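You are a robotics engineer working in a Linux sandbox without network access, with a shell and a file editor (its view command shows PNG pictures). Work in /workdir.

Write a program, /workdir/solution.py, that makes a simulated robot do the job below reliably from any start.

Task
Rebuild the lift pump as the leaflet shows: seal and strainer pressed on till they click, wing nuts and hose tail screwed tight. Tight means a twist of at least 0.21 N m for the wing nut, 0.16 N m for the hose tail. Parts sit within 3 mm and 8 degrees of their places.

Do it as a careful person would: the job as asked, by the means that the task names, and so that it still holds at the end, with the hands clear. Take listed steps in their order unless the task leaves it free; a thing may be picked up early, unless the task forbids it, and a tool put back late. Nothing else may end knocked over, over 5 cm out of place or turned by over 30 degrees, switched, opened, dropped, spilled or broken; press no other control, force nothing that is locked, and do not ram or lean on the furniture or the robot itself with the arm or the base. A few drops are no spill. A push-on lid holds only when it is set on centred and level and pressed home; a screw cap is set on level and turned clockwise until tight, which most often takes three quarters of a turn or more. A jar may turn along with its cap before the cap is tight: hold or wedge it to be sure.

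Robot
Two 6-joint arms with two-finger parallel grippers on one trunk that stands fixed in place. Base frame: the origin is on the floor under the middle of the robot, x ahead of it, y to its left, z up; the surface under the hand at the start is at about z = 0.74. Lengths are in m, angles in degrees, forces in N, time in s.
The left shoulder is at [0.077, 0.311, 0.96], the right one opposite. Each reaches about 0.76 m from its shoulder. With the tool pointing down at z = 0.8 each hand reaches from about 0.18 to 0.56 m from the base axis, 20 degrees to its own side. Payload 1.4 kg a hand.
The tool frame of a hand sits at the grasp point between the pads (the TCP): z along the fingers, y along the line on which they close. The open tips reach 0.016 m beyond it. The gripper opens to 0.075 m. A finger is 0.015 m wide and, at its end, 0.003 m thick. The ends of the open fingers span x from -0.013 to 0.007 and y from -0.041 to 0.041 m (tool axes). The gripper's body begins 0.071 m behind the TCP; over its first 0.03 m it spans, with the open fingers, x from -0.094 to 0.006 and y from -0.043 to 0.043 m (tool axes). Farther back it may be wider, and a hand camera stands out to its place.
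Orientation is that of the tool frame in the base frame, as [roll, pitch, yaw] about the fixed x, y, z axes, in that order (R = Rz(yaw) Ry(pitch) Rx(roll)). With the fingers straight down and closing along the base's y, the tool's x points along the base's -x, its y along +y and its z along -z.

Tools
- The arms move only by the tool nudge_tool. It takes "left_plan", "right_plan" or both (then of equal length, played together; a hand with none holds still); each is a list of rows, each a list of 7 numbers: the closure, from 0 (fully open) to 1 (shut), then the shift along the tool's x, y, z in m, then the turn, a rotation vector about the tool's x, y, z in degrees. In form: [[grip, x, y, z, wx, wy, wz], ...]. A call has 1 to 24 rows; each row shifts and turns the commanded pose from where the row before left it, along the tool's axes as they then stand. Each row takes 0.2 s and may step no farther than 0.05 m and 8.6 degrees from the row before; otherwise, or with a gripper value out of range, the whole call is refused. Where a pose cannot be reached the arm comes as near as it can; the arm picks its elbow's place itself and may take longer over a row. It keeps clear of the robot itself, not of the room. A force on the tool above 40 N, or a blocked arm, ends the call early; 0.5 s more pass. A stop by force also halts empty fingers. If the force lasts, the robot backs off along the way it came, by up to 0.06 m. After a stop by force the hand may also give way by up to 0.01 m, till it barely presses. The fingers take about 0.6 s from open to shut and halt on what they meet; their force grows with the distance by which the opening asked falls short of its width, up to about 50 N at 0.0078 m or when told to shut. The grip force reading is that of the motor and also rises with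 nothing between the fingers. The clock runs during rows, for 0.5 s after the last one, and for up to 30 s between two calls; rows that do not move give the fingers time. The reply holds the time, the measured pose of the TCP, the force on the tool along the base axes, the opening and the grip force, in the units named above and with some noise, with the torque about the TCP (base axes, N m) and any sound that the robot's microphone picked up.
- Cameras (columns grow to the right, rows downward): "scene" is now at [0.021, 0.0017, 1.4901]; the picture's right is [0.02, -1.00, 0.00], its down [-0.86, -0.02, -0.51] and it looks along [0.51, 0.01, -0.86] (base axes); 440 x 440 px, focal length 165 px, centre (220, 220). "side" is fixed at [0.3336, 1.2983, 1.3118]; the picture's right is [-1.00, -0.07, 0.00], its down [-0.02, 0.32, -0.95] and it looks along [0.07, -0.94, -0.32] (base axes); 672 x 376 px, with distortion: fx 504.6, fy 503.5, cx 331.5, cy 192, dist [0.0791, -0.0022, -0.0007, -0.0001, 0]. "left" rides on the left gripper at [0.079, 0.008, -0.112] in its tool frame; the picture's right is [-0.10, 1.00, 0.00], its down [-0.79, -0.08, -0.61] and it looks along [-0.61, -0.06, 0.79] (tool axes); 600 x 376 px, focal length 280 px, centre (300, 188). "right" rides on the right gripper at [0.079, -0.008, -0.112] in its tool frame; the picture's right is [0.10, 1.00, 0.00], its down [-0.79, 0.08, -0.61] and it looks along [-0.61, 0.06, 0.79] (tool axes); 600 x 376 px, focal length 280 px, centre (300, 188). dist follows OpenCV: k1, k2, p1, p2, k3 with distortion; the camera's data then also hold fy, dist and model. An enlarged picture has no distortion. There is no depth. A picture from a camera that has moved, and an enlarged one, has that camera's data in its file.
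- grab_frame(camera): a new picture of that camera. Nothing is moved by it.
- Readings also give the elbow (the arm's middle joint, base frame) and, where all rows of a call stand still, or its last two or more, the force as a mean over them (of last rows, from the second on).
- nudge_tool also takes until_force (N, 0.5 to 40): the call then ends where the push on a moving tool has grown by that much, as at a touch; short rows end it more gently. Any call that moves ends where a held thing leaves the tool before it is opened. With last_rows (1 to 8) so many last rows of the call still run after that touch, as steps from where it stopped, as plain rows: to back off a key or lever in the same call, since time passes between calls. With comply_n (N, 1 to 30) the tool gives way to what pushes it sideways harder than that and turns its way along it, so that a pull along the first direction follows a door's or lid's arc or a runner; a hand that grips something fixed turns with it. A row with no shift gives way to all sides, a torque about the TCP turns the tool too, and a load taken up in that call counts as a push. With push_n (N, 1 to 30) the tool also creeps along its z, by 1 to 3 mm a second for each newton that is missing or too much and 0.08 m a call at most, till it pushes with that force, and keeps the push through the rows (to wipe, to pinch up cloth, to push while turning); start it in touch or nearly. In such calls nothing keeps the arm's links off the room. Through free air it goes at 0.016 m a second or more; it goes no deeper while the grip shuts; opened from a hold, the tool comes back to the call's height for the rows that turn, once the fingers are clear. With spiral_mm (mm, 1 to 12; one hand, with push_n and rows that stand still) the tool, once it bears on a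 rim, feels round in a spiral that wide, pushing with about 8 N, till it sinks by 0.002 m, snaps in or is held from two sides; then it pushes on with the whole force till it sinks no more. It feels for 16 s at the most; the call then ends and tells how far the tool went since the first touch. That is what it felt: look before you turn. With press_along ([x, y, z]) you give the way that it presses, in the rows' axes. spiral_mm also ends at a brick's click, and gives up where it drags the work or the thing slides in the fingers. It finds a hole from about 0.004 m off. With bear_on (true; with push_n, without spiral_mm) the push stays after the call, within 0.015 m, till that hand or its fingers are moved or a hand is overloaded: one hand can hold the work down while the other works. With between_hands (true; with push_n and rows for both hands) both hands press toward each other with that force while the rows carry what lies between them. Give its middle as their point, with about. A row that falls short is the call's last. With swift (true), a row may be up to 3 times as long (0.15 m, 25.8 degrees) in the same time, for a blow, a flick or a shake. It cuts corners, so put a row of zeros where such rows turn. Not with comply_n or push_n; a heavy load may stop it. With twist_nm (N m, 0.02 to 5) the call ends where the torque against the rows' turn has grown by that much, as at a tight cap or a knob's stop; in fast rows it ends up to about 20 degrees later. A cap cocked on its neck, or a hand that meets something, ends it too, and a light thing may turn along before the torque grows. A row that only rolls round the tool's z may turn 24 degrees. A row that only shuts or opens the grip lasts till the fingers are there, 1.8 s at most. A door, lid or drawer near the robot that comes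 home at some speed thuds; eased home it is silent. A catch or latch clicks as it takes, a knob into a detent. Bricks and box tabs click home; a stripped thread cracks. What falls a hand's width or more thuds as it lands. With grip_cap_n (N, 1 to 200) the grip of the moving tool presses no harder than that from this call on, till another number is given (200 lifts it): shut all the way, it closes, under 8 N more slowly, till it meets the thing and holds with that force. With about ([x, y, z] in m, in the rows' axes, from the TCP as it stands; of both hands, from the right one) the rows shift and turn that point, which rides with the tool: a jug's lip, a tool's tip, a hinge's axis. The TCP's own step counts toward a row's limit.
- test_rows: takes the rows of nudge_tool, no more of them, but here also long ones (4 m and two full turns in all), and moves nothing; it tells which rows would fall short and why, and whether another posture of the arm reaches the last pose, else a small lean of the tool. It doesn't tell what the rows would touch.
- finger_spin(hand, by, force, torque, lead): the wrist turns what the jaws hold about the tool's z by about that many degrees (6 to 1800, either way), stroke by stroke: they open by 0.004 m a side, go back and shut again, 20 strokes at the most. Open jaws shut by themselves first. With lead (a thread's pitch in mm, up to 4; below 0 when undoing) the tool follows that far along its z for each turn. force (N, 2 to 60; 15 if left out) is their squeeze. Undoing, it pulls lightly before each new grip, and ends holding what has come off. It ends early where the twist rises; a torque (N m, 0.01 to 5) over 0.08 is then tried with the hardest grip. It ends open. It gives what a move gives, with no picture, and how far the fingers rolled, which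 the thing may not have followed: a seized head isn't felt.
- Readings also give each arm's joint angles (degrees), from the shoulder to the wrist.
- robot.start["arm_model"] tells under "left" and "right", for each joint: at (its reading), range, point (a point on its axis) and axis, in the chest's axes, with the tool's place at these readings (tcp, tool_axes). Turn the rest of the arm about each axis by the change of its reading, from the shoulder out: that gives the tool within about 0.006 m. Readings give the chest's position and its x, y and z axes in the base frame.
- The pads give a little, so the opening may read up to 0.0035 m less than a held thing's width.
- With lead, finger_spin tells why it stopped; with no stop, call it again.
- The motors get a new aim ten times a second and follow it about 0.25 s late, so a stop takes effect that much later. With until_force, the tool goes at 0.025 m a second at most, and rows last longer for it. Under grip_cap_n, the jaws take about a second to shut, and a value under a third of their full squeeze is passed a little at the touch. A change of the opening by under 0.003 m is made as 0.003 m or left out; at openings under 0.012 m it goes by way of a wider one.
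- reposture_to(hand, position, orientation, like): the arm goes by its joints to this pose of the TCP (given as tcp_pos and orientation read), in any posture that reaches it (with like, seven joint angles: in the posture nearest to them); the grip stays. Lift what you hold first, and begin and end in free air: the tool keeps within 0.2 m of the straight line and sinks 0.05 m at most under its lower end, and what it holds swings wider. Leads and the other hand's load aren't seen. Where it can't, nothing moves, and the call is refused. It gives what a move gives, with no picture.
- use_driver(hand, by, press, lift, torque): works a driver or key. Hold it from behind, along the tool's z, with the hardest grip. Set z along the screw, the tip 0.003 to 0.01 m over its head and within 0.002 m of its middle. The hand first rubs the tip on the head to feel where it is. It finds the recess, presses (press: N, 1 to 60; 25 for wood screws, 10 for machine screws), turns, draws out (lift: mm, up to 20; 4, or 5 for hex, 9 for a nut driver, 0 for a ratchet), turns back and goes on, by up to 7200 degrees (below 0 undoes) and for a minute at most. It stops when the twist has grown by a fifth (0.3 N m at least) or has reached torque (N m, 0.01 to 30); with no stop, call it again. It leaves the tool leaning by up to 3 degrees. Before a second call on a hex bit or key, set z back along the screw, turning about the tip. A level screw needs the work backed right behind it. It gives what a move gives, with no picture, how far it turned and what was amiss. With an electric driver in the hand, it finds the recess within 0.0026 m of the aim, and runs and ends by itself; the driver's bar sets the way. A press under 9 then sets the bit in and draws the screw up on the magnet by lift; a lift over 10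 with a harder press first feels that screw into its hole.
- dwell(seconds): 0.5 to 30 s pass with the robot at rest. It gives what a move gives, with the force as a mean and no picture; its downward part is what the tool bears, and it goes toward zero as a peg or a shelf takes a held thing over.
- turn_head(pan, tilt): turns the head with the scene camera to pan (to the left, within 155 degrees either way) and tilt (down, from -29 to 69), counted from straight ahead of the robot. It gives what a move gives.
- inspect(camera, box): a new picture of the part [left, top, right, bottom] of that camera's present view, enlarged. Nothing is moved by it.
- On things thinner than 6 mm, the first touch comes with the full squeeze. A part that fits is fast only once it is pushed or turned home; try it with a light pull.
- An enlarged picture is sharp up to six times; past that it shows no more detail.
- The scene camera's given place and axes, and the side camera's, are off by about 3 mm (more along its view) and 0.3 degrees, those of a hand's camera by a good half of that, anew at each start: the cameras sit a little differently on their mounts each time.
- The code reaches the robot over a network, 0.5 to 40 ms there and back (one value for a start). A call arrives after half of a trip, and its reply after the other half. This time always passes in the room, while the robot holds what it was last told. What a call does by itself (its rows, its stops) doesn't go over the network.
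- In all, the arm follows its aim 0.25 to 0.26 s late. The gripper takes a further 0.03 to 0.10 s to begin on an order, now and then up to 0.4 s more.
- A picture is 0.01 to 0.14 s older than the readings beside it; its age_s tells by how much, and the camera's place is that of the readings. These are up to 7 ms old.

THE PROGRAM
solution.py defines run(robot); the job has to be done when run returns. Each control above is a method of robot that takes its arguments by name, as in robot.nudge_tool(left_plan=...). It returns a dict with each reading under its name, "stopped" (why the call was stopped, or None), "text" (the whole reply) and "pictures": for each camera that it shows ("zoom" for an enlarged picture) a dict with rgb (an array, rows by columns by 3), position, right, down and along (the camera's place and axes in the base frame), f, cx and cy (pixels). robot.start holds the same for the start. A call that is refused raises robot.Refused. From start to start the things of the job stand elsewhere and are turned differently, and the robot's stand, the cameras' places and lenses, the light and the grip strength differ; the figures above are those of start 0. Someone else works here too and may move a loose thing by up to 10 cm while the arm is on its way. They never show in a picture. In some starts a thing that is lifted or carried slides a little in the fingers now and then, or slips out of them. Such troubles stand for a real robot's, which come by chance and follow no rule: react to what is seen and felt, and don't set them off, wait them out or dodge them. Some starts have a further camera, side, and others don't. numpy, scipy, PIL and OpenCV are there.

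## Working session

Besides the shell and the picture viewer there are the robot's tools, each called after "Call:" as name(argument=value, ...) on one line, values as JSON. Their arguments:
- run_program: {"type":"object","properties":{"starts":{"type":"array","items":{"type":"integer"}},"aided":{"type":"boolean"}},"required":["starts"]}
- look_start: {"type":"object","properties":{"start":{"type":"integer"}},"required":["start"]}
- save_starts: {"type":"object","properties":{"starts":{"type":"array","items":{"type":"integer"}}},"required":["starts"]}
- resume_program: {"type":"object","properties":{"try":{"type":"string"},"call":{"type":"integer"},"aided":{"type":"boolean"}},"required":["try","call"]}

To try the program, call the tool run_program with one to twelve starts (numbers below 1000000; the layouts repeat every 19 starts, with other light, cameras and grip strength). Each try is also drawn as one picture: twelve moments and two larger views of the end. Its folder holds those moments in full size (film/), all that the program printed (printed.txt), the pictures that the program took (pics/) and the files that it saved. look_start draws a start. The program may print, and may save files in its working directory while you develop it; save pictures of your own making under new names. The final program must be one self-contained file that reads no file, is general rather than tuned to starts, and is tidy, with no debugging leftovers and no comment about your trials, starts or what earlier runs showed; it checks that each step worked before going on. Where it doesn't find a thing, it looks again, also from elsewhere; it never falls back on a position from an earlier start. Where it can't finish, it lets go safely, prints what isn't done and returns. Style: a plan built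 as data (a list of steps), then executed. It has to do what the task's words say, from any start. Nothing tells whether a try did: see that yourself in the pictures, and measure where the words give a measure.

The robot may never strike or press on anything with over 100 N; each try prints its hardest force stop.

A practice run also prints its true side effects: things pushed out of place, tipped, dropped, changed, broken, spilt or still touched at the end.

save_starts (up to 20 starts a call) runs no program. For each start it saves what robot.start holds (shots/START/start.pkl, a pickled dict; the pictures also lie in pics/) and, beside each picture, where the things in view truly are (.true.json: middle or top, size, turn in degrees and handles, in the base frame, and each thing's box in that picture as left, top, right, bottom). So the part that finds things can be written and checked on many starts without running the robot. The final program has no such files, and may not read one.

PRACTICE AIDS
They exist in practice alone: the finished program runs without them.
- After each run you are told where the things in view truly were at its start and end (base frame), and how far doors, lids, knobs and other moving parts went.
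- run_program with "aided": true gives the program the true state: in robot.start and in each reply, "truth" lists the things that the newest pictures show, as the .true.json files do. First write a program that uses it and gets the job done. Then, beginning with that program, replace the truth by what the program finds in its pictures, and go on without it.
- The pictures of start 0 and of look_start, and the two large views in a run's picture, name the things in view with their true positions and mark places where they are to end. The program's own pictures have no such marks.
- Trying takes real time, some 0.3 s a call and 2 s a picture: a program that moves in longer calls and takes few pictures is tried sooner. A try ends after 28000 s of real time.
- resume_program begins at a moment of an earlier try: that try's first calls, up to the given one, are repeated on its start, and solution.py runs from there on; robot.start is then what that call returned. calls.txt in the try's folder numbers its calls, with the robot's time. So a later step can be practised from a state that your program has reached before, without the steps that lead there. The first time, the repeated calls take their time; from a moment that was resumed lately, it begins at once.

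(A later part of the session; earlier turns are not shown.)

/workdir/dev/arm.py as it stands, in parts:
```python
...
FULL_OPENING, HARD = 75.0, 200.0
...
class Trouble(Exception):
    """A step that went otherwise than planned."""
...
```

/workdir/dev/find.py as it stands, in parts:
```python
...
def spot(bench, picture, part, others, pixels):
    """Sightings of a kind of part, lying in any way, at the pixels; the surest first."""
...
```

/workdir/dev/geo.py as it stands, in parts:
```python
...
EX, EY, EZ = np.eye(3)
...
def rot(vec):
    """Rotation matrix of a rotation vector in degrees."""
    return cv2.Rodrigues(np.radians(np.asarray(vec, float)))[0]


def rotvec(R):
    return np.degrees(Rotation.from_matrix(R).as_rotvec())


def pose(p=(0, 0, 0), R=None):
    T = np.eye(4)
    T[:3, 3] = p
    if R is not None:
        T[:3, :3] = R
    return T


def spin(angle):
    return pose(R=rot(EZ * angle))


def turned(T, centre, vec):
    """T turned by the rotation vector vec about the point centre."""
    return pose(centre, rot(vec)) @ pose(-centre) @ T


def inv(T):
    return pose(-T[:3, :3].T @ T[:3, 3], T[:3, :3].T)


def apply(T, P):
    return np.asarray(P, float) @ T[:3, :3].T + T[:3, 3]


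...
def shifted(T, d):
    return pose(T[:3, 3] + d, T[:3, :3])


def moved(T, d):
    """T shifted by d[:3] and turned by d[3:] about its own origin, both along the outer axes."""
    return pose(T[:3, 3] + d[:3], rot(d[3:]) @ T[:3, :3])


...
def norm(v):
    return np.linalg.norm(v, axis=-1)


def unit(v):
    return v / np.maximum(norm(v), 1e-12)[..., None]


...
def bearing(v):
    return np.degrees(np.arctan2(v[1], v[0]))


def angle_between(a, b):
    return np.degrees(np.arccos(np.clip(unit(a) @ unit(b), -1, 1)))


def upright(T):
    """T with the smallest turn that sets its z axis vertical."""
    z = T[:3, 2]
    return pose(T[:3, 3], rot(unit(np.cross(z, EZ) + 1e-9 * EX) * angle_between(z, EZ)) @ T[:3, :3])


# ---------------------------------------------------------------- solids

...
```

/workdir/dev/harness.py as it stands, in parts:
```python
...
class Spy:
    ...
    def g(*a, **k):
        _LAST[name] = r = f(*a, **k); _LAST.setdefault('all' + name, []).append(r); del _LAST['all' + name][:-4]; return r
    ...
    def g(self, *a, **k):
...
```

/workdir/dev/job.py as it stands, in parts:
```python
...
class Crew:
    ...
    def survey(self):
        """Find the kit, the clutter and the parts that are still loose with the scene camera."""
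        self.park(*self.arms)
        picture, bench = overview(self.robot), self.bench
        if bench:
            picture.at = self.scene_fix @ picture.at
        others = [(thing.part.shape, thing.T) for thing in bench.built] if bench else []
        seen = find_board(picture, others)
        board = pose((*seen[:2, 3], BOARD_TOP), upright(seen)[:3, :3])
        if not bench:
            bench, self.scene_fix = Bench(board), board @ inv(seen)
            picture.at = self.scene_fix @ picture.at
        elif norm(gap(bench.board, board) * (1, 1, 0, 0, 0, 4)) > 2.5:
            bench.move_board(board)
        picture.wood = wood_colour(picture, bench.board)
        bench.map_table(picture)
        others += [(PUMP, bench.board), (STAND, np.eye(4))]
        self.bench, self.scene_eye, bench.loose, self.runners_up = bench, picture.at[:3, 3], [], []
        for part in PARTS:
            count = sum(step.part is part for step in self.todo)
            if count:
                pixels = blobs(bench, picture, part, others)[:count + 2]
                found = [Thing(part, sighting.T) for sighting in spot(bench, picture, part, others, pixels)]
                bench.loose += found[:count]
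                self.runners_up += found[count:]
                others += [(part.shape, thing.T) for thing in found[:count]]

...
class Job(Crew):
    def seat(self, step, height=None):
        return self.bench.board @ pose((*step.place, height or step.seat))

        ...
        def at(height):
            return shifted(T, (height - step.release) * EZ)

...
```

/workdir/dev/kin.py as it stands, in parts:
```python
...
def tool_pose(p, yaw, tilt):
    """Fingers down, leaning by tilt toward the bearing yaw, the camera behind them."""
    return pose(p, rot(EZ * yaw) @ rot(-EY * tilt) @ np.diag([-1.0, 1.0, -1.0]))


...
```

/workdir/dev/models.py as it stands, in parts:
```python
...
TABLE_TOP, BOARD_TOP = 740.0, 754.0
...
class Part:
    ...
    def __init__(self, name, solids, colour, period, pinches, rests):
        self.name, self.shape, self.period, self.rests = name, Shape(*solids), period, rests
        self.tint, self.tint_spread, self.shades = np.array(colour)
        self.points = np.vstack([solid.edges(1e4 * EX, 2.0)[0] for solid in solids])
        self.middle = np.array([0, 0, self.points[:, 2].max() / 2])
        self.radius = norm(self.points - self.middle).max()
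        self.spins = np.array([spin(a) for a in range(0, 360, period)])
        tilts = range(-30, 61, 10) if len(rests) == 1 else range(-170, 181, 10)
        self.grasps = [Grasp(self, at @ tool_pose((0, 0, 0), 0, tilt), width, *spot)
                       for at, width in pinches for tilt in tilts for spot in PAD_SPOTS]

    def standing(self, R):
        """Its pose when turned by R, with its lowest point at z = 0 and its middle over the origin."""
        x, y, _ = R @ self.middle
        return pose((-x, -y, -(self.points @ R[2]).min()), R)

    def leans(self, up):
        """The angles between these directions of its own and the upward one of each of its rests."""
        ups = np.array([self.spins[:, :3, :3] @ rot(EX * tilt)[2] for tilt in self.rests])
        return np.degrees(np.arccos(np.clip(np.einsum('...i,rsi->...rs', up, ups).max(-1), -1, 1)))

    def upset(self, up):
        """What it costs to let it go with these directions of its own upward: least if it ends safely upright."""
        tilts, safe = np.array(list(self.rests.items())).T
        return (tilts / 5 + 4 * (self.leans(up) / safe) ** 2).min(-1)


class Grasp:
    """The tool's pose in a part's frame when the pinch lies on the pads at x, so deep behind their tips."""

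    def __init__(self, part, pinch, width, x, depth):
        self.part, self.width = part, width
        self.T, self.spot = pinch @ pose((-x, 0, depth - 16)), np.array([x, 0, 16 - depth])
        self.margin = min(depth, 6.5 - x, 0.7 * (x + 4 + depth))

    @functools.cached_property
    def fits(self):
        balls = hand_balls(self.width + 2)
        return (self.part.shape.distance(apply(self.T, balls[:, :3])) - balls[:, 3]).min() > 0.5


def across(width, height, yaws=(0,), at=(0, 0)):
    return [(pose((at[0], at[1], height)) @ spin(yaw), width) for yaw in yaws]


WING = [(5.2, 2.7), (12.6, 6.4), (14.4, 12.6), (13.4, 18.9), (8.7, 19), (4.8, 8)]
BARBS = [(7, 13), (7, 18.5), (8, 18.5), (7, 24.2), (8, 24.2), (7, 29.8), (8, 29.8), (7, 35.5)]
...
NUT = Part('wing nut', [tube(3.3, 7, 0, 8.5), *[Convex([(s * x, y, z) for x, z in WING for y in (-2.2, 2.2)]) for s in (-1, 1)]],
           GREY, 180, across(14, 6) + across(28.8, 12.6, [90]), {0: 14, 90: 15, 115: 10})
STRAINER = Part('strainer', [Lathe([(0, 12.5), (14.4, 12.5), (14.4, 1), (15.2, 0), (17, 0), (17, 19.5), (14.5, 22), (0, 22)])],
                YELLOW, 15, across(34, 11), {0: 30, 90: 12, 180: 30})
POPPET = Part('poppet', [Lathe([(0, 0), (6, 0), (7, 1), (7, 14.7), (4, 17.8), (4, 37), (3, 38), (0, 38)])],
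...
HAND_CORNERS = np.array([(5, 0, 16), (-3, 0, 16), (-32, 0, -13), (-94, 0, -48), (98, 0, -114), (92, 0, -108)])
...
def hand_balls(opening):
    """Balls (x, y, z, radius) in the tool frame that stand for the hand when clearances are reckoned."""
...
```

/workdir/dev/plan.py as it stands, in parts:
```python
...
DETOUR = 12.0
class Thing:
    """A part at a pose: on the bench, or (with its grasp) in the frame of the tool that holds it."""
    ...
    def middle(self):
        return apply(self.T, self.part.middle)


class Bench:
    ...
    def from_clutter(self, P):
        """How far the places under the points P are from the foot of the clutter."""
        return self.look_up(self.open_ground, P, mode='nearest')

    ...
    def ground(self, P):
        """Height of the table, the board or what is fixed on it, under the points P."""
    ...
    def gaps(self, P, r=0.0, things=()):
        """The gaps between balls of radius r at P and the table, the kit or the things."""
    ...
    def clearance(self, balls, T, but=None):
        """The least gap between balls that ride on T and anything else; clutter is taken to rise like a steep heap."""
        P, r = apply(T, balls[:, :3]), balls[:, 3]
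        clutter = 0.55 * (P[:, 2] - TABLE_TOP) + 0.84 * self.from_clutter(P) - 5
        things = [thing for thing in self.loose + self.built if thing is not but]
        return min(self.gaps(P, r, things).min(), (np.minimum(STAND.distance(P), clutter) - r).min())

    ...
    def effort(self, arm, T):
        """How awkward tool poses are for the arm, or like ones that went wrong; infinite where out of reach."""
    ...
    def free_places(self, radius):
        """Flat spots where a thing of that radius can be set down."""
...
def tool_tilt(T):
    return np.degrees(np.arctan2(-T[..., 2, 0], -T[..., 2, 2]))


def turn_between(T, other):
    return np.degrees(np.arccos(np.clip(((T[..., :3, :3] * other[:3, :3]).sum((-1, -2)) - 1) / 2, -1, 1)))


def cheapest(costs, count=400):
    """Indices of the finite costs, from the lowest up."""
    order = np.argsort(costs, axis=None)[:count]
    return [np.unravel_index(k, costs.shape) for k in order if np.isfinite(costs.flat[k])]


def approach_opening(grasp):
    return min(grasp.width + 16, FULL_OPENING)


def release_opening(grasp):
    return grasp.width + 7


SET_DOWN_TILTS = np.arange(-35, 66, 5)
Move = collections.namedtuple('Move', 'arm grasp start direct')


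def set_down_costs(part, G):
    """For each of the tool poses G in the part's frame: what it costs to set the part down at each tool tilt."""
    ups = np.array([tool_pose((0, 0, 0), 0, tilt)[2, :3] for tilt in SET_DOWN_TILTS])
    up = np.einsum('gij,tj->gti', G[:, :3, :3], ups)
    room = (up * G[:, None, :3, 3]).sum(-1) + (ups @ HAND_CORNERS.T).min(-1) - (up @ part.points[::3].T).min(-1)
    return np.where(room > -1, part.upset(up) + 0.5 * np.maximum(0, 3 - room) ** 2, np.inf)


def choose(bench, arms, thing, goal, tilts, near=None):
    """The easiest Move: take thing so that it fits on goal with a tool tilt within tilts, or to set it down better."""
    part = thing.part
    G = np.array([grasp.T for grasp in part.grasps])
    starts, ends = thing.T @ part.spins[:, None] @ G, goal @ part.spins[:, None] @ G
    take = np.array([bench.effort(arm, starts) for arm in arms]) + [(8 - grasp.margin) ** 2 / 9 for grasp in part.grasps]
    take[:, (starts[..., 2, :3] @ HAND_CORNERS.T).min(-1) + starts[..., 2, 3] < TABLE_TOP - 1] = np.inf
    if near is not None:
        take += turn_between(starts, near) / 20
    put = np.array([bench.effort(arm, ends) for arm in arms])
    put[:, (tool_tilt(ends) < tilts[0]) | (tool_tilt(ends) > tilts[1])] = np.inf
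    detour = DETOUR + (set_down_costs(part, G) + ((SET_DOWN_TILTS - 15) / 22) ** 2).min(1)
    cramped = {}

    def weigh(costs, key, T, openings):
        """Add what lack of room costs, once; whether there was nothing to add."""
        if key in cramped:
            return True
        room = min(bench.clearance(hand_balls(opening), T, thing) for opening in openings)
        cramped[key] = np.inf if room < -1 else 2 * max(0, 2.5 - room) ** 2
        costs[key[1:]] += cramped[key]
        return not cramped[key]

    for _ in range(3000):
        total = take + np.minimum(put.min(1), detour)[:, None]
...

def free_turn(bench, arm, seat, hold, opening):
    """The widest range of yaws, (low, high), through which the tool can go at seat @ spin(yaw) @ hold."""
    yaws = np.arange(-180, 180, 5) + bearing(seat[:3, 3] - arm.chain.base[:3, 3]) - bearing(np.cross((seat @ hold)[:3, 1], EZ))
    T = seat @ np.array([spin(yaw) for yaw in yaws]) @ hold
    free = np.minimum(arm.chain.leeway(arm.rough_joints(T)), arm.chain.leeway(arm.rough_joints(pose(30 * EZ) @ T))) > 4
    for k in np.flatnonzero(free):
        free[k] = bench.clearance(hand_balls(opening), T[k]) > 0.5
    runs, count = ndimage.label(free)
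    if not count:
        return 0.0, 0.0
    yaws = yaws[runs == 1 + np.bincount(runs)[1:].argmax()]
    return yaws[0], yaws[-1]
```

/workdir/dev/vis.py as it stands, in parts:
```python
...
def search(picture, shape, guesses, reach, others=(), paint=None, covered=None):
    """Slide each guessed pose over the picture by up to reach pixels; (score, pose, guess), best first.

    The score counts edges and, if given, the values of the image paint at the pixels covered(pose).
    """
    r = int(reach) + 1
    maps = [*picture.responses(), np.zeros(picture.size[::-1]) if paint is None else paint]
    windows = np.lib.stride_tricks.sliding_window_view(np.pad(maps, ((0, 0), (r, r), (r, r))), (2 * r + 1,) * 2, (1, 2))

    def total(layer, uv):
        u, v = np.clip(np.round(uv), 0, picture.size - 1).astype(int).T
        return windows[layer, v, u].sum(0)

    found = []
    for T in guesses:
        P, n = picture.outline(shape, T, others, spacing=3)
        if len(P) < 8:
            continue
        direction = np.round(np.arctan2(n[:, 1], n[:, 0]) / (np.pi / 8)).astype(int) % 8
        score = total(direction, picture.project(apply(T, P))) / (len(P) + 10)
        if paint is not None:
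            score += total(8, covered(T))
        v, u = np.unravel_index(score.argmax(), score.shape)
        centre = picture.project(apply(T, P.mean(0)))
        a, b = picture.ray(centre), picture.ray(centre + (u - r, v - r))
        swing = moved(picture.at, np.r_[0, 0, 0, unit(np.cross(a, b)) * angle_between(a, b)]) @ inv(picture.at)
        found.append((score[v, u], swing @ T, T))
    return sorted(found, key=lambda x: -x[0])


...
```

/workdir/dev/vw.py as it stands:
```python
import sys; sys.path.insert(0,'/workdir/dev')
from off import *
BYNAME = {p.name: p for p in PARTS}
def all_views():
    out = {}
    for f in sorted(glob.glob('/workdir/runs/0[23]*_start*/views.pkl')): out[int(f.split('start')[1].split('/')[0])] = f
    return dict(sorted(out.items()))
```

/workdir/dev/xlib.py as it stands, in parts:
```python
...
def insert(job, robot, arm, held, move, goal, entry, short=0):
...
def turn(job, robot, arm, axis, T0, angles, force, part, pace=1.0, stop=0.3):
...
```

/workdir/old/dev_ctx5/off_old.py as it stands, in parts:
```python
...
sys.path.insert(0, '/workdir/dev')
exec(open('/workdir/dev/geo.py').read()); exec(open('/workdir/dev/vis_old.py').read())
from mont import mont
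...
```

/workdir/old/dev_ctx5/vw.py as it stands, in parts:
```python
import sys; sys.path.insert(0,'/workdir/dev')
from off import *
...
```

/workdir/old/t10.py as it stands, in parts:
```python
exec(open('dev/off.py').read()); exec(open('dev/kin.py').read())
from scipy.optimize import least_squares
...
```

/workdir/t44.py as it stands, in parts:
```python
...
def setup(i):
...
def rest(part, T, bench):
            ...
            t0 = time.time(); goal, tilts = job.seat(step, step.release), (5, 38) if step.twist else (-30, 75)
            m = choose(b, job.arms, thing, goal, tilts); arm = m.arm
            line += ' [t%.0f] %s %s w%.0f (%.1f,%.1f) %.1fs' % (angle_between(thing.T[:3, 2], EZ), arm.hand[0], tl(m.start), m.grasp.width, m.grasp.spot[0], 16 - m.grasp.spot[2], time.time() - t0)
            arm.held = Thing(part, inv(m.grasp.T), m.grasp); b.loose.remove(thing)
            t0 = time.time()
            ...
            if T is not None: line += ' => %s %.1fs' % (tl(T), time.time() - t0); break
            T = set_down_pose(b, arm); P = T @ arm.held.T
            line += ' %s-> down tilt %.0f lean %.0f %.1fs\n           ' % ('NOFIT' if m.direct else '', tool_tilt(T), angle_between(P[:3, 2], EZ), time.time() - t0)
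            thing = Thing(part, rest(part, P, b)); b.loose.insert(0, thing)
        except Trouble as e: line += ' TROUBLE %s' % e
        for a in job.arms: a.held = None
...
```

```bash
cd /workdir; (OMP_NUM_THREADS=1 timeout 550 python3 t44.py 1,2,3,4,5,7,8,9 > a.txt & OMP_NUM_THREADS=1 timeout 550 python3 t44.py 10,11,12,13,14,15,16,17,18 > b.txt; wait); cat a.txt b.txt | python3 -c "
import sys,re
txt=sys.stdin.read()
for blk in txt.split('== ')[1:]:
    L=blk.split('\n'); print('==',L[0], end=' ')
    steps=re.split(r'\n  (?=\w)', '\n'+'\n'.join(L[1:]))[1:]
    print([s.count('->') for s in steps])
    for s in steps:
        if 'TROUBLE' in s or 'NOFIT' in s or s.count('->')>2 or ('->' in s and 'nut' not in s): print('  '+s.rstrip())
"
```

```text
== 1 [497.  66.] [0, 0, 0, 0, 1, 1, 5, 0, 0, 0]
  wing nut  [t90] r yaw  105 tilt  10 side  -0 w29 (0.0,3.5) 0.2s -> down tilt 10 lean 90 0.0s
            [t90] r yaw   43 tilt  10 side  -0 w29 (0.0,3.5) 0.5s -> down tilt 10 lean 90 0.0s
            [t90] r yaw   43 tilt  10 side  -0 w29 (0.0,3.5) 0.4s -> down tilt 10 lean 90 0.0s
            [t90] r yaw   43 tilt  10 side  -0 w29 (0.0,3.5) 0.4s -> down tilt 10 lean 90 0.0s
            [t90] r yaw   43 tilt  10 side  -0 w29 (0.0,3.5) 0.4s -> down tilt 10 lean 90 0.0s
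== 2 [495. -27.] [0, 0, 0, 0, 1, 5, 5, 0, 0, 0]
  wing nut  [t111] l yaw  -30 tilt  21 side   0 w29 (3.0,3.0) 0.0s -> down tilt -0 lean 90 0.2s
            [t90] l yaw -133 tilt  -0 side   0 w29 (-1.0,5.0) 0.5s -> down tilt -0 lean 90 0.2s
            [t90] l yaw -133 tilt  -0 side   0 w29 (-1.0,5.0) 0.5s -> down tilt -0 lean 90 0.2s
            [t90] l yaw -133 tilt  -0 side   0 w29 (-1.0,5.0) 0.5s -> down tilt -0 lean 90 0.2s
            [t90] l yaw -133 tilt  -0 side   0 w29 (-1.0,5.0) 0.5s -> down tilt -0 lean 90 0.2s
  wing nut  [t90] l yaw -133 tilt  -0 side   0 w29 (-1.0,5.0) 0.5s -> down tilt -0 lean 90 0.2s
            [t90] l yaw -133 tilt  -0 side   0 w29 (-1.0,5.0) 0.5s -> down tilt -0 lean 90 0.2s
            [t90] l yaw -133 tilt  -0 side   0 w29 (-1.0,5.0) 0.5s -> down tilt -0 lean 90 0.2s
            [t90] l yaw -133 tilt  -0 side   0 w29 (-1.0,5.0) 0.5s -> down tilt -0 lean 90 0.2s
            [t90] l yaw -133 tilt  -0 side   0 w29 (-1.0,5.0) 0.5s -> down tilt -0 lean 90 0.2s
== 3 [494. -29.] [0, 0, 0, 0, 1, 1, 2, 0, 0, 0]
== 4 [447.  16.] [0, 0, 0, 0, 2, 2, 5, 0, 0, 2]
  wing nut  [t91] r yaw  -80 tilt   9 side   4 w29 (3.0,3.0) 0.1s -> down tilt 15 lean 85 0.2s
            [t90] r yaw   43 tilt  20 side   0 w29 (3.0,3.0) 0.4s -> down tilt 20 lean 90 0.0s
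            [t90] r yaw   43 tilt  20 side   0 w29 (0.0,3.5) 0.4s -> down tilt 20 lean 90 0.1s
            [t90] r yaw   43 tilt  20 side   0 w29 (0.0,3.5) 0.4s -> down tilt 20 lean 90 0.1s
            [t90] r yaw   43 tilt  20 side   0 w29 (0.0,3.5) 0.4s -> down tilt 20 lean 90 0.1s
  hose tail [t108] l yaw    7 tilt  22 side   0 w29 (-1.0,5.0) 0.1s -> down tilt 20 lean 110 0.0s
            [t107] r yaw  -43 tilt -27 side   0 w16 (-2.0,7.0) 0.1s -> down tilt 60 lean 20 0.0s
            [t0] l yaw  -62 tilt  20 side  -0 w16 (-3.5,10.0) 0.1s => yaw   70 tilt  20 side   0 0.1s
== 5 [392.  16.] [0, 0, 0, 0, 3, 2, 5, 0, 0, 0]
  wing nut  [t110] r yaw  138 tilt   0 side  -0 w29 (0.0,2.5) 0.2s -> down tilt 20 lean 90 0.0s
            [t90] l yaw -137 tilt  10 side   0 w29 (3.0,3.0) 0.7s -> down tilt 10 lean 90 0.1s
            [t90] l yaw  -43 tilt  50 side   0 w29 (3.0,5.0) 0.2s -> down tilt -35 lean 5 0.1s
            [t0] l yaw   47 tilt  10 side   0 w29 (-2.0,7.0) 0.1s => yaw   60 tilt  10 side   0 0.1s
  wing nut  [t112] l yaw  -46 tilt   2 side  -0 w29 (0.0,2.5) 0.2s -> down tilt -15 lean 95 0.2s
            [t90] l yaw -103 tilt  10 side  -0 w29 (0.0,3.5) 0.3s -> down tilt 10 lean 90 0.1s
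            [t90] l yaw -103 tilt  10 side   0 w29 (0.0,3.5) 0.3s -> down tilt 10 lean 90 0.1s
            [t90] l yaw -103 tilt  10 side   0 w29 (0.0,3.5) 0.3s -> down tilt 10 lean 90 0.1s
            [t90] l yaw -103 tilt  10 side   0 w29 (0.0,3.5) 0.3s -> down tilt 10 lean 90 0.1s
== 7 [348.  18.] [0, 0, 0, 0, 2, 0, 0, 0, 0, 0]
  wing nut  TROUBLE the wing nut cannot be got at
  wing nut  TROUBLE the wing nut cannot be got at
== 8 [402.  15.] [0, 0, 0, 0, 0, 0, 0, 0, 0, 0]
  wing nut  TROUBLE the wing nut cannot be got at
  wing nut  TROUBLE the wing nut cannot be got at
  wing nut  TROUBLE the wing nut cannot be got at
== 9 [491.  22.] [0, 0, 0, 0, 1, 0, 0, 0, 0, 0]
  wing nut  TROUBLE the wing nut cannot be got at
  wing nut  TROUBLE the wing nut cannot be got at
== 10 [440. -31.] [0, 0, 0, 0, 0, 0, 0, 0, 0, 0]
  wing nut  TROUBLE the wing nut cannot be got at
  wing nut  TROUBLE the wing nut cannot be got at
  wing nut  TROUBLE the wing nut cannot be got at
== 11 [445.  20.] [0, 0, 0, 0, 1, 1, 1, 0, 0, 0]
== 12 [496.  72.] [0, 0, 0, 0, 2, 1, 5, 0, 1, 0]
  wing nut  [t90] r yaw  -27 tilt  10 side   0 w29 (0.0,3.5) 0.0s -> down tilt 10 lean 90 0.0s
            [t90] r yaw   13 tilt  20 side  -0 w29 (3.0,3.0) 0.1s -> down tilt 20 lean 90 0.0s
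            [t90] r yaw   43 tilt  20 side   0 w29 (3.0,3.0) 0.3s -> down tilt 20 lean 90 0.0s
            [t90] r yaw   43 tilt  20 side   0 w29 (3.0,3.0) 0.3s -> down tilt 20 lean 90 0.0s
            [t90] r yaw   43 tilt  20 side   0 w29 (3.0,3.0) 0.3s -> down tilt 20 lean 90 0.0s
  poppet    [t91] l yaw    0 tilt  39 side  -0 w8 (3.0,3.0) 0.0s -> down tilt 40 lean 90 0.0s
            [t90] r yaw  -43 tilt -20 side   0 w8 (0.0,3.5) 0.1s => yaw   44 tilt  70 side   0 0.0s
== 13 [398.  28.] [0, 0, 0, 0, 2, 5, 5, 0, 0, 0]
  wing nut  [t114] r yaw   91 tilt  -4 side  -0 w29 (0.0,2.5) 0.0s -> down tilt 20 lean 90 0.1s
            [t90] r yaw   43 tilt  30 side   0 w29 (3.0,3.0) 0.6s -> down tilt 30 lean 90 0.0s
            [t90] r yaw   43 tilt  30 side  -0 w29 (3.0,3.0) 0.6s -> down tilt 30 lean 90 0.0s
            [t90] r yaw   43 tilt  30 side  -0 w29 (3.0,3.0) 0.6s -> down tilt 30 lean 90 0.1s
            [t90] r yaw   43 tilt  30 side  -0 w29 (3.0,3.0) 0.6s -> down tilt 30 lean 90 0.0s
  wing nut  [t90] r yaw   43 tilt  30 side  -0 w29 (3.0,3.0) 0.6s -> down tilt 30 lean 90 0.0s
            [t90] r yaw   43 tilt  30 side  -0 w29 (3.0,3.0) 0.6s -> down tilt 30 lean 90 0.0s
            [t90] r yaw   43 tilt  30 side  -0 w29 (3.0,3.0) 0.6s -> down tilt 30 lean 90 0.0s
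            [t90] r yaw   43 tilt  30 side  -0 w29 (3.0,3.0) 0.6s -> down tilt 30 lean 90 0.0s
            [t90] r yaw   43 tilt  30 side  -0 w29 (3.0,3.0) 0.6s -> down tilt 30 lean 90 0.0s
== 14 [491. -33.] [0, 0, 0, 0, 0, 0, 0, 0, 0, 0]
  wing nut  TROUBLE the wing nut cannot be got at
  wing nut  TROUBLE the wing nut cannot be got at
  wing nut  TROUBLE the wing nut cannot be got at
== 15 [543.  20.] [0, 0, 0, 0, 0, 0, 0, 1, 0, 0]
  wing nut  TROUBLE the wing nut cannot be got at
  wing nut  TROUBLE the wing nut cannot be got at
  wing nut  TROUBLE the wing nut cannot be got at
  strainer  [t180] l yaw  -59 tilt  50 side   0 w34 (-1.0,5.0) 0.0s -> down tilt -35 lean 95 0.0s
            [t90] l yaw   47 tilt -30 side -15 w34 (-2.0,7.0) 0.1s => yaw  -30 tilt  60 side  -0 0.0s
== 16 [343.  20.] [0, 0, 0, 0, 2, 1, 3, 0, 0]
  strainer  [t180] r yaw    3 tilt  30 side   0 w34 (0.0,2.5) 0.8s -> down tilt 25 lean 175 0.1s
            [t180] r yaw   28 tilt  50 side   0 w34 (-1.0,5.0) 0.1s -> down tilt -35 lean 95 0.0s
            [t90] l yaw  -47 tilt  20 side   0 w34 (-2.0,7.0) 1.0s -> down tilt -35 lean 35 0.0s
            [t0] r yaw   47 tilt  20 side   0 w34 (-3.0,3.5) 0.2s => yaw   48 tilt  20 side   0 0.0s
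== 17 [395.  14.] [0, 0, 0, 0, 1, 5, 5, 0, 0, 1]
  wing nut  [t114] r yaw   94 tilt  -4 side  -1 w29 (0.0,2.5) 0.1s -> down tilt 20 lean 90 0.0s
            [t90] r yaw   43 tilt  30 side   0 w29 (3.0,3.0) 0.6s -> down tilt 30 lean 90 0.0s
            [t90] r yaw   43 tilt  30 side  -0 w29 (3.0,3.0) 0.5s -> down tilt 30 lean 90 0.0s
            [t90] r yaw   43 tilt  30 side  -0 w29 (3.0,3.0) 0.5s -> down tilt 30 lean 90 0.0s
            [t90] r yaw   43 tilt  30 side  -0 w29 (3.0,3.0) 0.5s -> down tilt 30 lean 90 0.0s
  wing nut  [t90] r yaw   43 tilt  30 side  -0 w29 (3.0,3.0) 0.5s -> down tilt 30 lean 90 0.0s
            [t90] r yaw   43 tilt  30 side  -0 w29 (3.0,3.0) 0.5s -> down tilt 30 lean 90 0.0s
            [t90] r yaw   43 tilt  30 side  -0 w29 (3.0,3.0) 0.5s -> down tilt 30 lean 90 0.0s
            [t90] r yaw   43 tilt  30 side  -0 w29 (3.0,3.0) 0.5s -> down tilt 30 lean 90 0.0s
            [t90] r yaw   43 tilt  30 side  -0 w29 (3.0,3.0) 0.5s -> down tilt 30 lean 90 0.0s
  hose tail [t109] l yaw  120 tilt -29 side  -0 w16 (-2.0,7.0) 0.1s -> down tilt 60 lean 20 0.1s
            [t0] r yaw   32 tilt  20 side   0 w16 (-3.5,10.0) 0.1s => yaw  113 tilt  20 side   0 0.1s
== 18 [394. -32.] [0, 0, 0, 0, 0, 0, 0, 0, 0, 0]
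  wing nut  TROUBLE the wing nut cannot be got at
  wing nut  TROUBLE the wing nut cannot be got at
  wing nut  TROUBLE the wing nut cannot be got at
```

```bash
cd /workdir; cat > /tmp/d1.py <<'E'
import sys; sys.path.insert(0,'/workdir'); sys.argv=['x']
exec(open('/workdir/t44.py').read().split("if __name__")[0])
for i in (8,10,14,18,15,9,7):
    job = setup(i); b = job.bench
    for t in b.loose:
        if t.part is NUT:
            G = np.array([g.T for g in NUT.grasps]); starts = t.T @ NUT.spins[:, None] @ G
            e = np.array([b.effort(a, starts) for a in job.arms]); fits = np.array([g.fits for g in NUT.grasps])
            ok = np.argwhere(np.isfinite(e.min(0)) & fits)
            room = [min(b.clearance(hand_balls(o), starts[s, g], t) for o in (approach_opening(NUT.grasps[g]), NUT.grasps[g].width)) for s, g in ok]
            print(i, t.middle.round(), 'rel', (t.middle - b.board[:3,3]).round(), 'tilt %.0f' % angle_between(t.T[:3,2], EZ), 'side %.0f' % np.degrees(np.arcsin(t.T[2,0])), 'low %.1f' % b.gaps(apply(t.T, NUT.points)).min(), 'n', len(ok), 'room %.1f' % max(room, default=-99), 'clutter %.0f' % b.from_clutter(t.middle[None])[0])
E
OMP_NUM_THREADS=1 python3 /tmp/d1.py
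```

```text
8 [260. 189. 748.] rel [-142.  174.   -6.] tilt 84 side 5 low -0.2 n 128 room -3.0 clutter 360
8 [514. -60. 761.] rel [112. -75.   7.] tilt 94 side 0 low 0.0 n 133 room 3.8 clutter 81
8 [ 345. -274.  761.] rel [ -57. -289.    7.] tilt 119 side -4 low -0.1 n 142 room 2.9 clutter 149
10 [ 298. -262.  748.] rel [-142. -231.   -6.] tilt 82 side 4 low -0.2 n 168 room -4.6 clutter 252
10 [ 330. -216.  761.] rel [-109. -185.    7.] tilt 95 side 1 low -0.2 n 177 room 3.5 clutter 254
10 [ 289. -121.  747.] rel [-151.  -90.   -7.] tilt 90 side -0 low -0.0 n 115 room 4.5 clutter 351
14 [608. -35. 760.] rel [117.  -1.   6.] tilt 117 side -0 low 0.1 n 32 room -16.5 clutter 56
14 [ 395. -366.  746.] rel [ -95. -333.   -8.] tilt 117 side -1 low -0.6 n 144 room 1.4 clutter 161
14 [ 399. -275.  761.] rel [ -92. -241.    7.] tilt 90 side -0 low -0.0 n 72 room 4.4 clutter 206
18 [ 246. -131.  747.] rel [-147.  -99.   -7.] tilt 91 side -0 low -0.2 n 187 room -3.2 clutter 324
18 [296.   8. 761.] rel [-98.  40.   7.] tilt 90 side 1 low 0.0 n 186 room 4.2 clutter 274
18 [ 241. -196.  747.] rel [-153. -164.   -7.] tilt 91 side -0 low -0.1 n 172 room 0.7 clutter 301
15 [ 403. -142.  747.] rel [-140. -162.   -7.] tilt 90 side 3 low 0.2 n 141 room -5.9 clutter 294
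15 [ 500. -201.  761.] rel [ -42. -222.    7.] tilt 91 side 0 low -0.1 n 66 room 4.3 clutter 183
15 [ 629. -249.  761.] rel [  87. -269.    7.] tilt 90 side 0 low -0.0 n 48 room 3.3 clutter 74
9 [382. -93. 760.] rel [-109. -115.    6.] tilt 93 side 2 low -0.4 n 79 room 2.7 clutter 307
9 [ 344. -199.  747.] rel [-147. -221.   -7.] tilt 91 side 1 low -0.1 n 179 room -4.6 clutter 261
9 [ 341. -279.  747.] rel [-150. -300.   -7.] tilt 90 side -0 low -0.1 n 95 room 3.4 clutter 222
7 [230. -88. 761.] rel [-118. -107.    7.] tilt 91 side 2 low -0.2 n 146 room 4.4 clutter 317
7 [ 203. -169.  747.] rel [-145. -187.   -7.] tilt 92 side -6 low -0.4 n 126 room -5.5 clutter 279
7 [441.  70. 761.] rel [93. 52.  7.] tilt 90 side 0 low -0.0 n 64 room 4.4 clutter 91
```

```bash
cd /workdir; python3 - <<'E'
s=open('dev/models.py').read()
s=s.replace('''    def upset(self, up):''','''    def settled(self, T):
        """Where it ends when let go at T, in touch with level ground."""
        up = self.ups.reshape(-1, 3) @ T[:3, :3].T
        R = upright(pose(R=rot_onto(EZ, up[up[:, 2].argmax()])))[:3, :3] @ T[:3, :3]
        return shifted(self.standing(R), [*apply(T, self.middle)[:2], apply(T, self.points)[:, 2].min()])

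    def upset(self, up):''')
s=s.replace('''        up = self.ups.reshape(-1, 3) @ T[:3, :3].T
        R = upright(pose(R=rot_onto(EZ, up[up[:, 2].argmax()])))[:3, :3] @ T[:3, :3]
''','''        ups = self.ups.reshape(-1, 3) @ T[:3, :3].T
        R = rot_onto(ups[ups[:, 2].argmax()], EZ) @ T[:3, :3]
''')
s=s.replace('''        ups = np.array([self.spins[:, :3, :3] @ rot(EX * tilt)[2] for tilt in self.rests])
        return np.degrees(np.arccos(np.clip(np.einsum('...i,rsi->...rs', up, ups).max(-1), -1, 1)))''','''        return np.degrees(np.arccos(np.clip(np.einsum('...i,rsi->...rs', up, self.ups).max(-1), -1, 1)))''')
s=s.replace('''        tilts = range(-30, 61, 10) if''','''        self.ups = np.array([self.spins[:, :3, :3] @ rot(EX * tilt)[2] for tilt in rests])
        tilts = range(-30, 61, 10) if''')
s=s.replace('''WING = [''','''def between(p, q):
    """The pinch between two points (x, z) of a part's middle plane."""
    p, q = np.array([p[0], 0, p[1]]), np.array([q[0], 0, q[1]])
    return pose((p + q) / 2, rot_onto(EY, q - p)), round(norm(q - p))


WING = [''')
s=s.replace("GREY, 180, across(14, 6) + across(28.8, 12.6, [90]), {0: 14, 90: 15, 115: 10})","""GREY, 180, across(14, 6) + across(28.8, 12.6, [90])
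           + [between((0, 0), (0, 17)), between((-12.6, 6.4), (13.4, 19)), between((-8, 1), (13.4, 19))],
           {0: 20, 90: 15, 115: 10})""")
open('dev/models.py','w').write(s)
s=open('dev/geo.py').read()
old=s[s.index("def upright(T):"):s.index("# ---------------------------------------------------------------- solids")]
new='''def rot_onto(a, b):
    """The smallest rotation that takes the direction a to b."""
    return rot(unit(np.cross(a, b) + 1e-9 * EX) * angle_between(a, b))


'''
s=s.replace(old,new); open('dev/geo.py','w').write(s)
s=open('dev/vis.py').read()
s=s.replace('''        swing = moved(picture.at, np.r_[0, 0, 0, unit(np.cross(a, b)) * angle_between(a, b)]) @ inv(picture.at)
        found.append((score[v, u], swing @ T, T))''','''        found.append((score[v, u], turned(T, picture.at[:3, 3], rotvec(rot_onto(a, b))), T))''')
open('dev/vis.py','w').write(s)
s=open('dev/job.py').read()
s=s.replace("board = pose((*seen[:2, 3], BOARD_TOP), upright(seen)[:3, :3])","board = pose((*seen[:2, 3], BOARD_TOP)) @ spin(bearing(seen[:3, 0]))")
open('dev/job.py','w').write(s)
s=open('dev/off.py').read()
s+='''
def upright(T): return pose(T[:3, 3], rot_onto(T[:3, 2], EZ) @ T[:3, :3])
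'''
open('dev/off.py','w').write(s)

s=open('dev/plan.py').read()
old=s[s.index("def approach_opening(grasp):"):s.index("def free_turn(")]
new='''def release_opening(grasp):
    return grasp.width + 7


SET_DOWN_TILTS = np.arange(-35, 66, 5)
Move = collections.namedtuple('Move', 'arm grasp start opening direct cost')


def set_down_costs(part, G):
    """For each of the tool poses G in the part's frame: what it costs to set the part down at each tool tilt."""
    ups = np.array([tool_pose((0, 0, 0), 0, tilt)[2, :3] for tilt in SET_DOWN_TILTS])
    up = np.einsum('gij,tj->gti', G[:, :3, :3], ups)
    room = (up * G[:, None, :3, 3]).sum(-1) + (ups @ HAND_CORNERS.T).min(-1) - (up @ part.points[::3].T).min(-1)
    return np.where(room > -1, part.upset(up) + 0.5 * np.maximum(0, 3 - room) ** 2, np.inf)


@functools.lru_cache(None)
def grasp_table(part):
    """The grasps that suit a part, their poses, and for each what it costs to set the part down and take it anew."""
    grasps = [grasp for grasp in part.grasps if grasp.fits()]
    G = np.array([grasp.T for grasp in grasps])
    return grasps, G, DETOUR + (set_down_costs(part, G) + ((SET_DOWN_TILTS - 15) / 22) ** 2).min(1)


def choose(bench, arms, thing, goal, tilts, near=None, tries=1500):
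    """The easiest Move, if any: take thing so that it fits on goal with a tool tilt within tilts, or to set it down better."""
    part = thing.part
    grasps, G, detour = grasp_table(part)
    starts, ends = thing.T @ part.spins[:, None] @ G, goal @ part.spins[:, None] @ G
    take = np.array([bench.effort(arm, starts) for arm in arms]) + [(8 - grasp.margin) ** 2 / 9 for grasp in grasps]
    take[:, (starts[..., 2, :3] @ HAND_CORNERS.T).min(-1) + starts[..., 2, 3] < TABLE_TOP - 1] = np.inf
    if near is not None:
        take += turn_between(starts, near) / 20
    put = np.array([bench.effort(arm, ends) for arm in arms])
    put[:, (tool_tilt(ends) < tilts[0]) | (tool_tilt(ends) > tilts[1])] = np.inf
    openings = {}

    def cramp(T, opening):
        room = bench.clearance(hand_balls(opening), T, thing)
        return np.inf if room < -2 else 1.5 * max(0, 2.5 - room) ** 2

    def weigh(costs, key, T, width, spares):
        """Once for each pose, choose the fingers' opening and add what lack of room costs; whether nothing was added."""
        if key in openings:
            return True
        least = cost = cramp(T, width + 2)
        for spare in spares if np.isfinite(least) else ():
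            wide = max(least, cramp(T, width + spare)) + (spares[0] - spare) ** 2 / 20
            if key not in openings or wide < cost:
                openings[key], cost = width + spare, wide
            if cost == least:
                break
        costs[key[1:]] += cost
        return not cost

    for _ in range(tries):
        total = take + np.minimum(put.min(1), detour)[:, None]
        a, s, g = np.unravel_index(total.argmin(), total.shape)
        grasp, e = grasps[g], put[a, :, g].argmin()
        direct = put[a, e, g] < detour[g]
        if not np.isfinite(total[a, s, g]):
            return None
        if (weigh(take, ('take', a, s, g), starts[s, g], grasp.width, (16, 10, 6))
                and (not direct or weigh(put, ('put', a, e, g), ends[e, g], grasp.width, (7,)))):
            return Move(arms[a], grasp, starts[s, g], openings['take', a, s, g], direct, total[a, s, g])


def set_down_pose(bench, arm, outlook):
    """A tool pose at which what the arm holds can be let go on a free spot, so that the next Move, outlook(thing), is easy."""
    held, places = arm.held, bench.free_places(arm.held.part.radius)
    ahead = bearing(np.array([380, 0, 0]) - arm.chain.base[:3, 3])
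    remote = norm((places[:, :2] - (370, 0)) / (80, 150))[:, None] ** 2
    best, best_pose = np.inf, None
    for yaw in range(-120, 121, 30):
        turns = [tool_pose((0, 0, 0), ahead + yaw, tilt) @ held.T for tilt in SET_DOWN_TILTS]
        T = np.array([held.part.standing(turn[:3, :3]) @ inv(held.T) for turn in turns])
        T = np.array([pose(place) @ T for place in places]).reshape(-1, *T.shape)
        costs = bench.effort(arm, T) + set_down_costs(held.part, inv(held.T)[None])[0] + remote
        for k in cheapest(costs, 150):
            if costs[k] > best:
                break
            if (bench.clearance(hand_balls(held.grasp.width + 16), T[k]) > -1
                    and bench.clearance(hand_balls(FULL_OPENING), shifted(T[k], 20 * EZ)) > 12):
                move = outlook(Thing(held.part, held.part.settled(T[k] @ held.T)))
                total = costs[k] + (move.cost if move else 99)
                if total < best:
                    best, best_pose = total, T[k]
                break
    if best_pose is None:
        raise Trouble('there is no place to set the %s down' % held.part.name)
    return best_pose


'''
s=s.replace(old,new); open('dev/plan.py','w').write(s)
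s=open('dev/models.py').read()
s=s.replace("    @functools.cached_property\n    def fits","    def fits"); open('dev/models.py','w').write(s)
s=open('t44.py').read()
s=s.replace("m = choose(b, job.arms, thing, goal, tilts); arm = m.arm","m = choose(b, job.arms, thing, goal, tilts)\n            if not m: raise Trouble('no move')\n            arm = m.arm")
s=s.replace("%s w%.0f (%.1f,%.1f) %.1fs' %","%s w%.0f+%.0f (%.1f,%.1f) c%.0f %.1fs' %").replace("m.grasp.width, m.grasp.spot[0], 16 - m.grasp.spot[2],","m.grasp.width, m.opening - m.grasp.width, m.grasp.spot[0], 16 - m.grasp.spot[2], m.cost,")
s=s.replace("set_down_pose(b, arm)","set_down_pose(b, arm, lambda t: choose(b, job.arms, t, goal, tilts, tries=200))").replace("rest(part, P, b))","part.settled(P))")
s=s.replace("        except Trouble as e: line += ' TROUBLE %s' % e","        except Trouble as e: line += ' TROUBLE %s' % e; b.loose = [t for t in b.loose if t is not thing]")
open('t44.py','w').write(s)
E
cat > sum44.py <<'E'
import sys,re
txt=sys.stdin.read()
for blk in txt.split('== ')[1:]:
    L=blk.split('\n'); print('==',L[0], end=' ')
    steps=re.split(r'\n  (?=\w)', '\n'+'\n'.join(L[1:]))[1:]
    print([s.count('->') for s in steps], 'first costs', [re.findall(r' c(\d+)', s)[:1] for s in steps][4:7], 'max time', max(map(float, re.findall(r'([\d.]+)s', blk))))
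    for s in steps:
        if 'TROUBLE' in s or 'NOFIT' in s or s.count('->')>2 or (len(sys.argv) > 1 and '->' in s and sys.argv[1] in s): print('  '+s.rstrip())
E
(OMP_NUM_THREADS=1 timeout 550 python3 t44.py 0,1,2,3,4,5,6,7,8,9 > a.txt & OMP_NUM_THREADS=1 timeout 550 python3 t44.py 10,11,12,13,14,15,16,17,18 > b.txt; wait); cat a.txt b.txt | python3 sum44.py
```

```text
== 0 [502.  21.] [0, 0, 0, 0, 1, 0, 2, 0, 0, 0] first costs [['29'], [], ['57']] max time 2.9
  wing nut  TROUBLE no move
== 1 [497.  66.] [0, 0, 0, 0, 1, 1, 1, 0, 0, 0] first costs [['26'], ['23'], ['28']] max time 0.6
== 2 [495. -27.] [0, 0, 0, 0, 1, 2, 1, 0, 0, 0] first costs [['26'], ['34'], ['35']] max time 2.6
== 3 [494. -29.] [0, 0, 0, 0, 1, 1, 1, 0, 0, 0] first costs [['25'], ['25'], ['34']] max time 1.5
== 4 [447.  16.] [0, 0, 0, 0, 2, 2, 1, 0, 0, 2] first costs [['43'], ['36'], ['30']] max time 2.9
== 5 [392.  16.] [0, 0, 0, 0, 2, 1, 2, 0, 0, 0] first costs [['35'], ['25'], ['39']] max time 3.0
== 6 [397.  21.] [0, 0, 0, 0, 2, 2, 0, 0, 0, 0] first costs [['34'], ['33'], ['1']] max time 2.2
== 7 [348.  18.] [0, 0, 0, 0, 2, 2, 1, 0, 0, 0] first costs [['33'], ['38'], ['31']] max time 2.2
== 8 [402.  15.] [0, 0, 0, 0, 2, 1, 1, 0, 0, 0] first costs [['38'], ['25'], ['35']] max time 2.5
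== 9 [491.  22.] [0, 0, 0, 0, 1, 2, 1, 0, 0, 0] first costs [['25'], ['38'], ['32']] max time 1.6
== 10 [440. -31.] [0, 0, 0, 0, 1, 1, 1, 0, 0, 0] first costs [['48'], ['26'], ['26']] max time 2.0
== 11 [445.  20.] [0, 0, 0, 0, 1, 1, 1, 0, 0, 0] first costs [['28'], ['27'], ['23']] max time 0.8
== 12 [496.  72.] [0, 0, 0, 0, 2, 1, 1, 0, 1, 0] first costs [['34'], ['24'], ['31']] max time 1.9
== 13 [398.  28.] [0, 0, 0, 0, 2, 2, 2, 0, 0, 0] first costs [['38'], ['35'], ['33']] max time 2.4
== 14 [491. -33.] [0, 0, 0, 0, 0, 2, 1, 0, 0, 0] first costs [[], ['38'], ['23']] max time 1.9
  wing nut  TROUBLE no move
== 15 [543.  20.] [0, 0, 0, 0, 2, 5, 0, 1, 0, 0] first costs [['71'], ['23'], ['4']] max time 0.9
  wing nut  [t91] r yaw  -22 tilt  51 side  -0 w29+16 (3.0,3.0) c23 0.0s -> down tilt -30 lean 10 0.3s
            [t0] l yaw  -47 tilt  20 side   0 w29+16 (-2.0,7.0) c12 0.0s -> down tilt 20 lean 0 0.5s
            [t0] l yaw  -43 tilt  20 side   0 w29+16 (-2.0,7.0) c12 0.0s -> down tilt 20 lean 0 0.5s
            [t0] l yaw  -43 tilt  20 side   0 w29+16 (-2.0,7.0) c12 0.0s -> down tilt 20 lean 0 0.5s
            [t0] l yaw  -43 tilt  20 side   0 w29+16 (-2.0,7.0) c12 0.0s -> down tilt 20 lean 0 0.5s
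== 16 [343.  20.] [0, 0, 0, 0, 2, 1, 2, 0, 0] first costs [['36'], ['26'], ['52']] max time 2.9
== 17 [395.  14.] [0, 0, 0, 0, 1, 2, 2, 0, 0, 1] first costs [['23'], ['36'], ['32']] max time 1.8
== 18 [394. -32.] [0, 0, 0, 0, 1, 2, 1, 0, 0, 0] first costs [['35'], ['33'], ['29']] max time 2.1
```

```bash
cd /workdir; cat > /tmp/d2.py <<'E'
import sys; sys.path.insert(0,'/workdir'); sys.argv=['x']
exec(open('/workdir/t44.py').read().split("if __name__")[0])
for i in (15,0,1,2,10,7):
    job = setup(i); b = job.bench; b.loose = []
    b.built = [Thing(s.part, job.seat(s)) for s in PLAN[:4]]
    print('==', i, b.board[:2,3].round())
    for step in PLAN[4:]:
        if step.twist:
            out = []
            for arm in job.arms:
                r = []
                for tilt in range(10, 61, 5):
                    hold = tool_pose(7.5 * EZ, 0, tilt) @ pose((-3.5, 0, -13))
                    low, high = free_turn(b, arm, shifted(job.seat(step), 3 * EZ), hold, TURNING_OPENING); r.append(int(high - low))
                out.append('%s %s' % (arm.hand[0], ' '.join('%3d' % x for x in r)))
            print('  ', step.part.name, np.round(step.place), ' | '.join(out))
        b.built.append(Thing(step.part, job.seat(step)))
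E
OMP_NUM_THREADS=1 python3 /tmp/d2.py
```

```text
== 15 [543.  20.]
   wing nut [  0. -44.] l   0   0   0   0  40  80 100 110  65  50  45 | r   0   0   0  50  90 110 120 130 130 110 115
   wing nut [38. 22.] l   0   0   0   0  40  80 100 110  65  50  50 | r   0   0   0   0   0   0  40  70  90  85  80
   wing nut [-38.  22.] l   0  60 130 140 150 150 150 150 150 150 150 | r   0   0   0  30  80 100 120 120 130 105 105
   hose tail [ 0. 62.] l   0   0  80 110 130 140 140 140 150 135 130 | r   0   0   0   0   0   0  50  80  90  45  45
== 0 [502.  21.]
   wing nut [  0. -44.] l   0   0   0  70 100 120 130 130 130  60  55 | r   0   0 100 130 140 140 150 150 150 125 120
   wing nut [38. 22.] l   0   0   0  80 110 120 130 130 140  55  55 | r   0   0   0   0   0  60  90 100 110  90  80
   wing nut [-38.  22.] l 230 210 190 180 180 180 170 170 170 160 160 | r   0   0  69 110 130 140 140 140 110 110 110
   hose tail [ 0. 62.] l 200 180 180 170 170 170 170 160 160 140 135 | r   0   0   0   0  20  69  89 100 110  50  50
== 1 [497.  66.]
   wing nut [  0. -44.] l   0   0 110 130 140 150 150 150 150  60  60 | r   0   0   0  90 110 120 130 130 125 125 120
   wing nut [38. 22.] l   0   0 110 130 140 140 150 150 150  65  60 | r   0   0   0   0   0   0  60  80  90  85  80
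   wing nut [-38.  22.] l 230 220 220 210 200 190 180 180 170 170 160 | r   0   0   0  50  90 110 120 130 100 100 100
   hose tail [ 0. 62.] l 229 219 200 190 190 180 180 170 170 135 130 | r   0   0   0   0   0   0  59  79  89  40  40
== 2 [495. -27.]
   wing nut [  0. -44.] l   0   0   0   0  59  90 110 110 120  59  54 | r 210 180 180 170 170 170 170 160 160 125 125
   wing nut [38. 22.] l   0   0   0  20  80 100 110 120 130  54  54 | r   0   0   0  40  90 110 120 120 130  85  80
   wing nut [-38.  22.] l   0 150 160 160 160 160 160 160 160 160 160 | r  75 180 170 170 170 170 170 160 160 120 120
   hose tail [ 0. 62.] l   0  99 140 150 150 160 160 160 160 145 135 | r   0   0   0  70 100 120 130 130 130  65  60
== 10 [440. -31.]
   wing nut [  0. -44.] l   0   0  60 105 120 130 140 140  85  70  65 | r 230 220 220 210 200 190 190 180 135 130 125
   wing nut [38. 22.] l   0   0 110 130 140 150 150 150  70  70  65 | r   0 100 140 150 150 160 160 160 120  90  80
   wing nut [-38.  22.] l 230 220 210 200 190 180 180 170 170 170 160 | r 230 220 220 210 200 190 180 180 125 120 115
   hose tail [ 0. 62.] l 230 220 210 200 190 180 180 170 170 155 145 | r   0 130 150 160 160 160 160 160 160  70  65
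== 7 [348.  18.]
   wing nut [  0. -44.] l 230 220 220 210 210 200 190 180 110  90  80 | r 230 220 220 210 200 200 190 180 180 145 140
   wing nut [38. 22.] l 230 220 220 210 200 200 190 190 180  80  75 | r 230 220 200 190 180 180 170 170 130  90  80
   wing nut [-38.  22.] l 230 220 220 210 200 200 190 180  95  95  90 | r 230 220 220 210 200 200 190 190  55  40  35
   hose tail [ 0. 62.] l 230 220 220 210 200 200 190 180 170 155 145 | r 230 210 200 190 180 180 170 170 170  65  55
```

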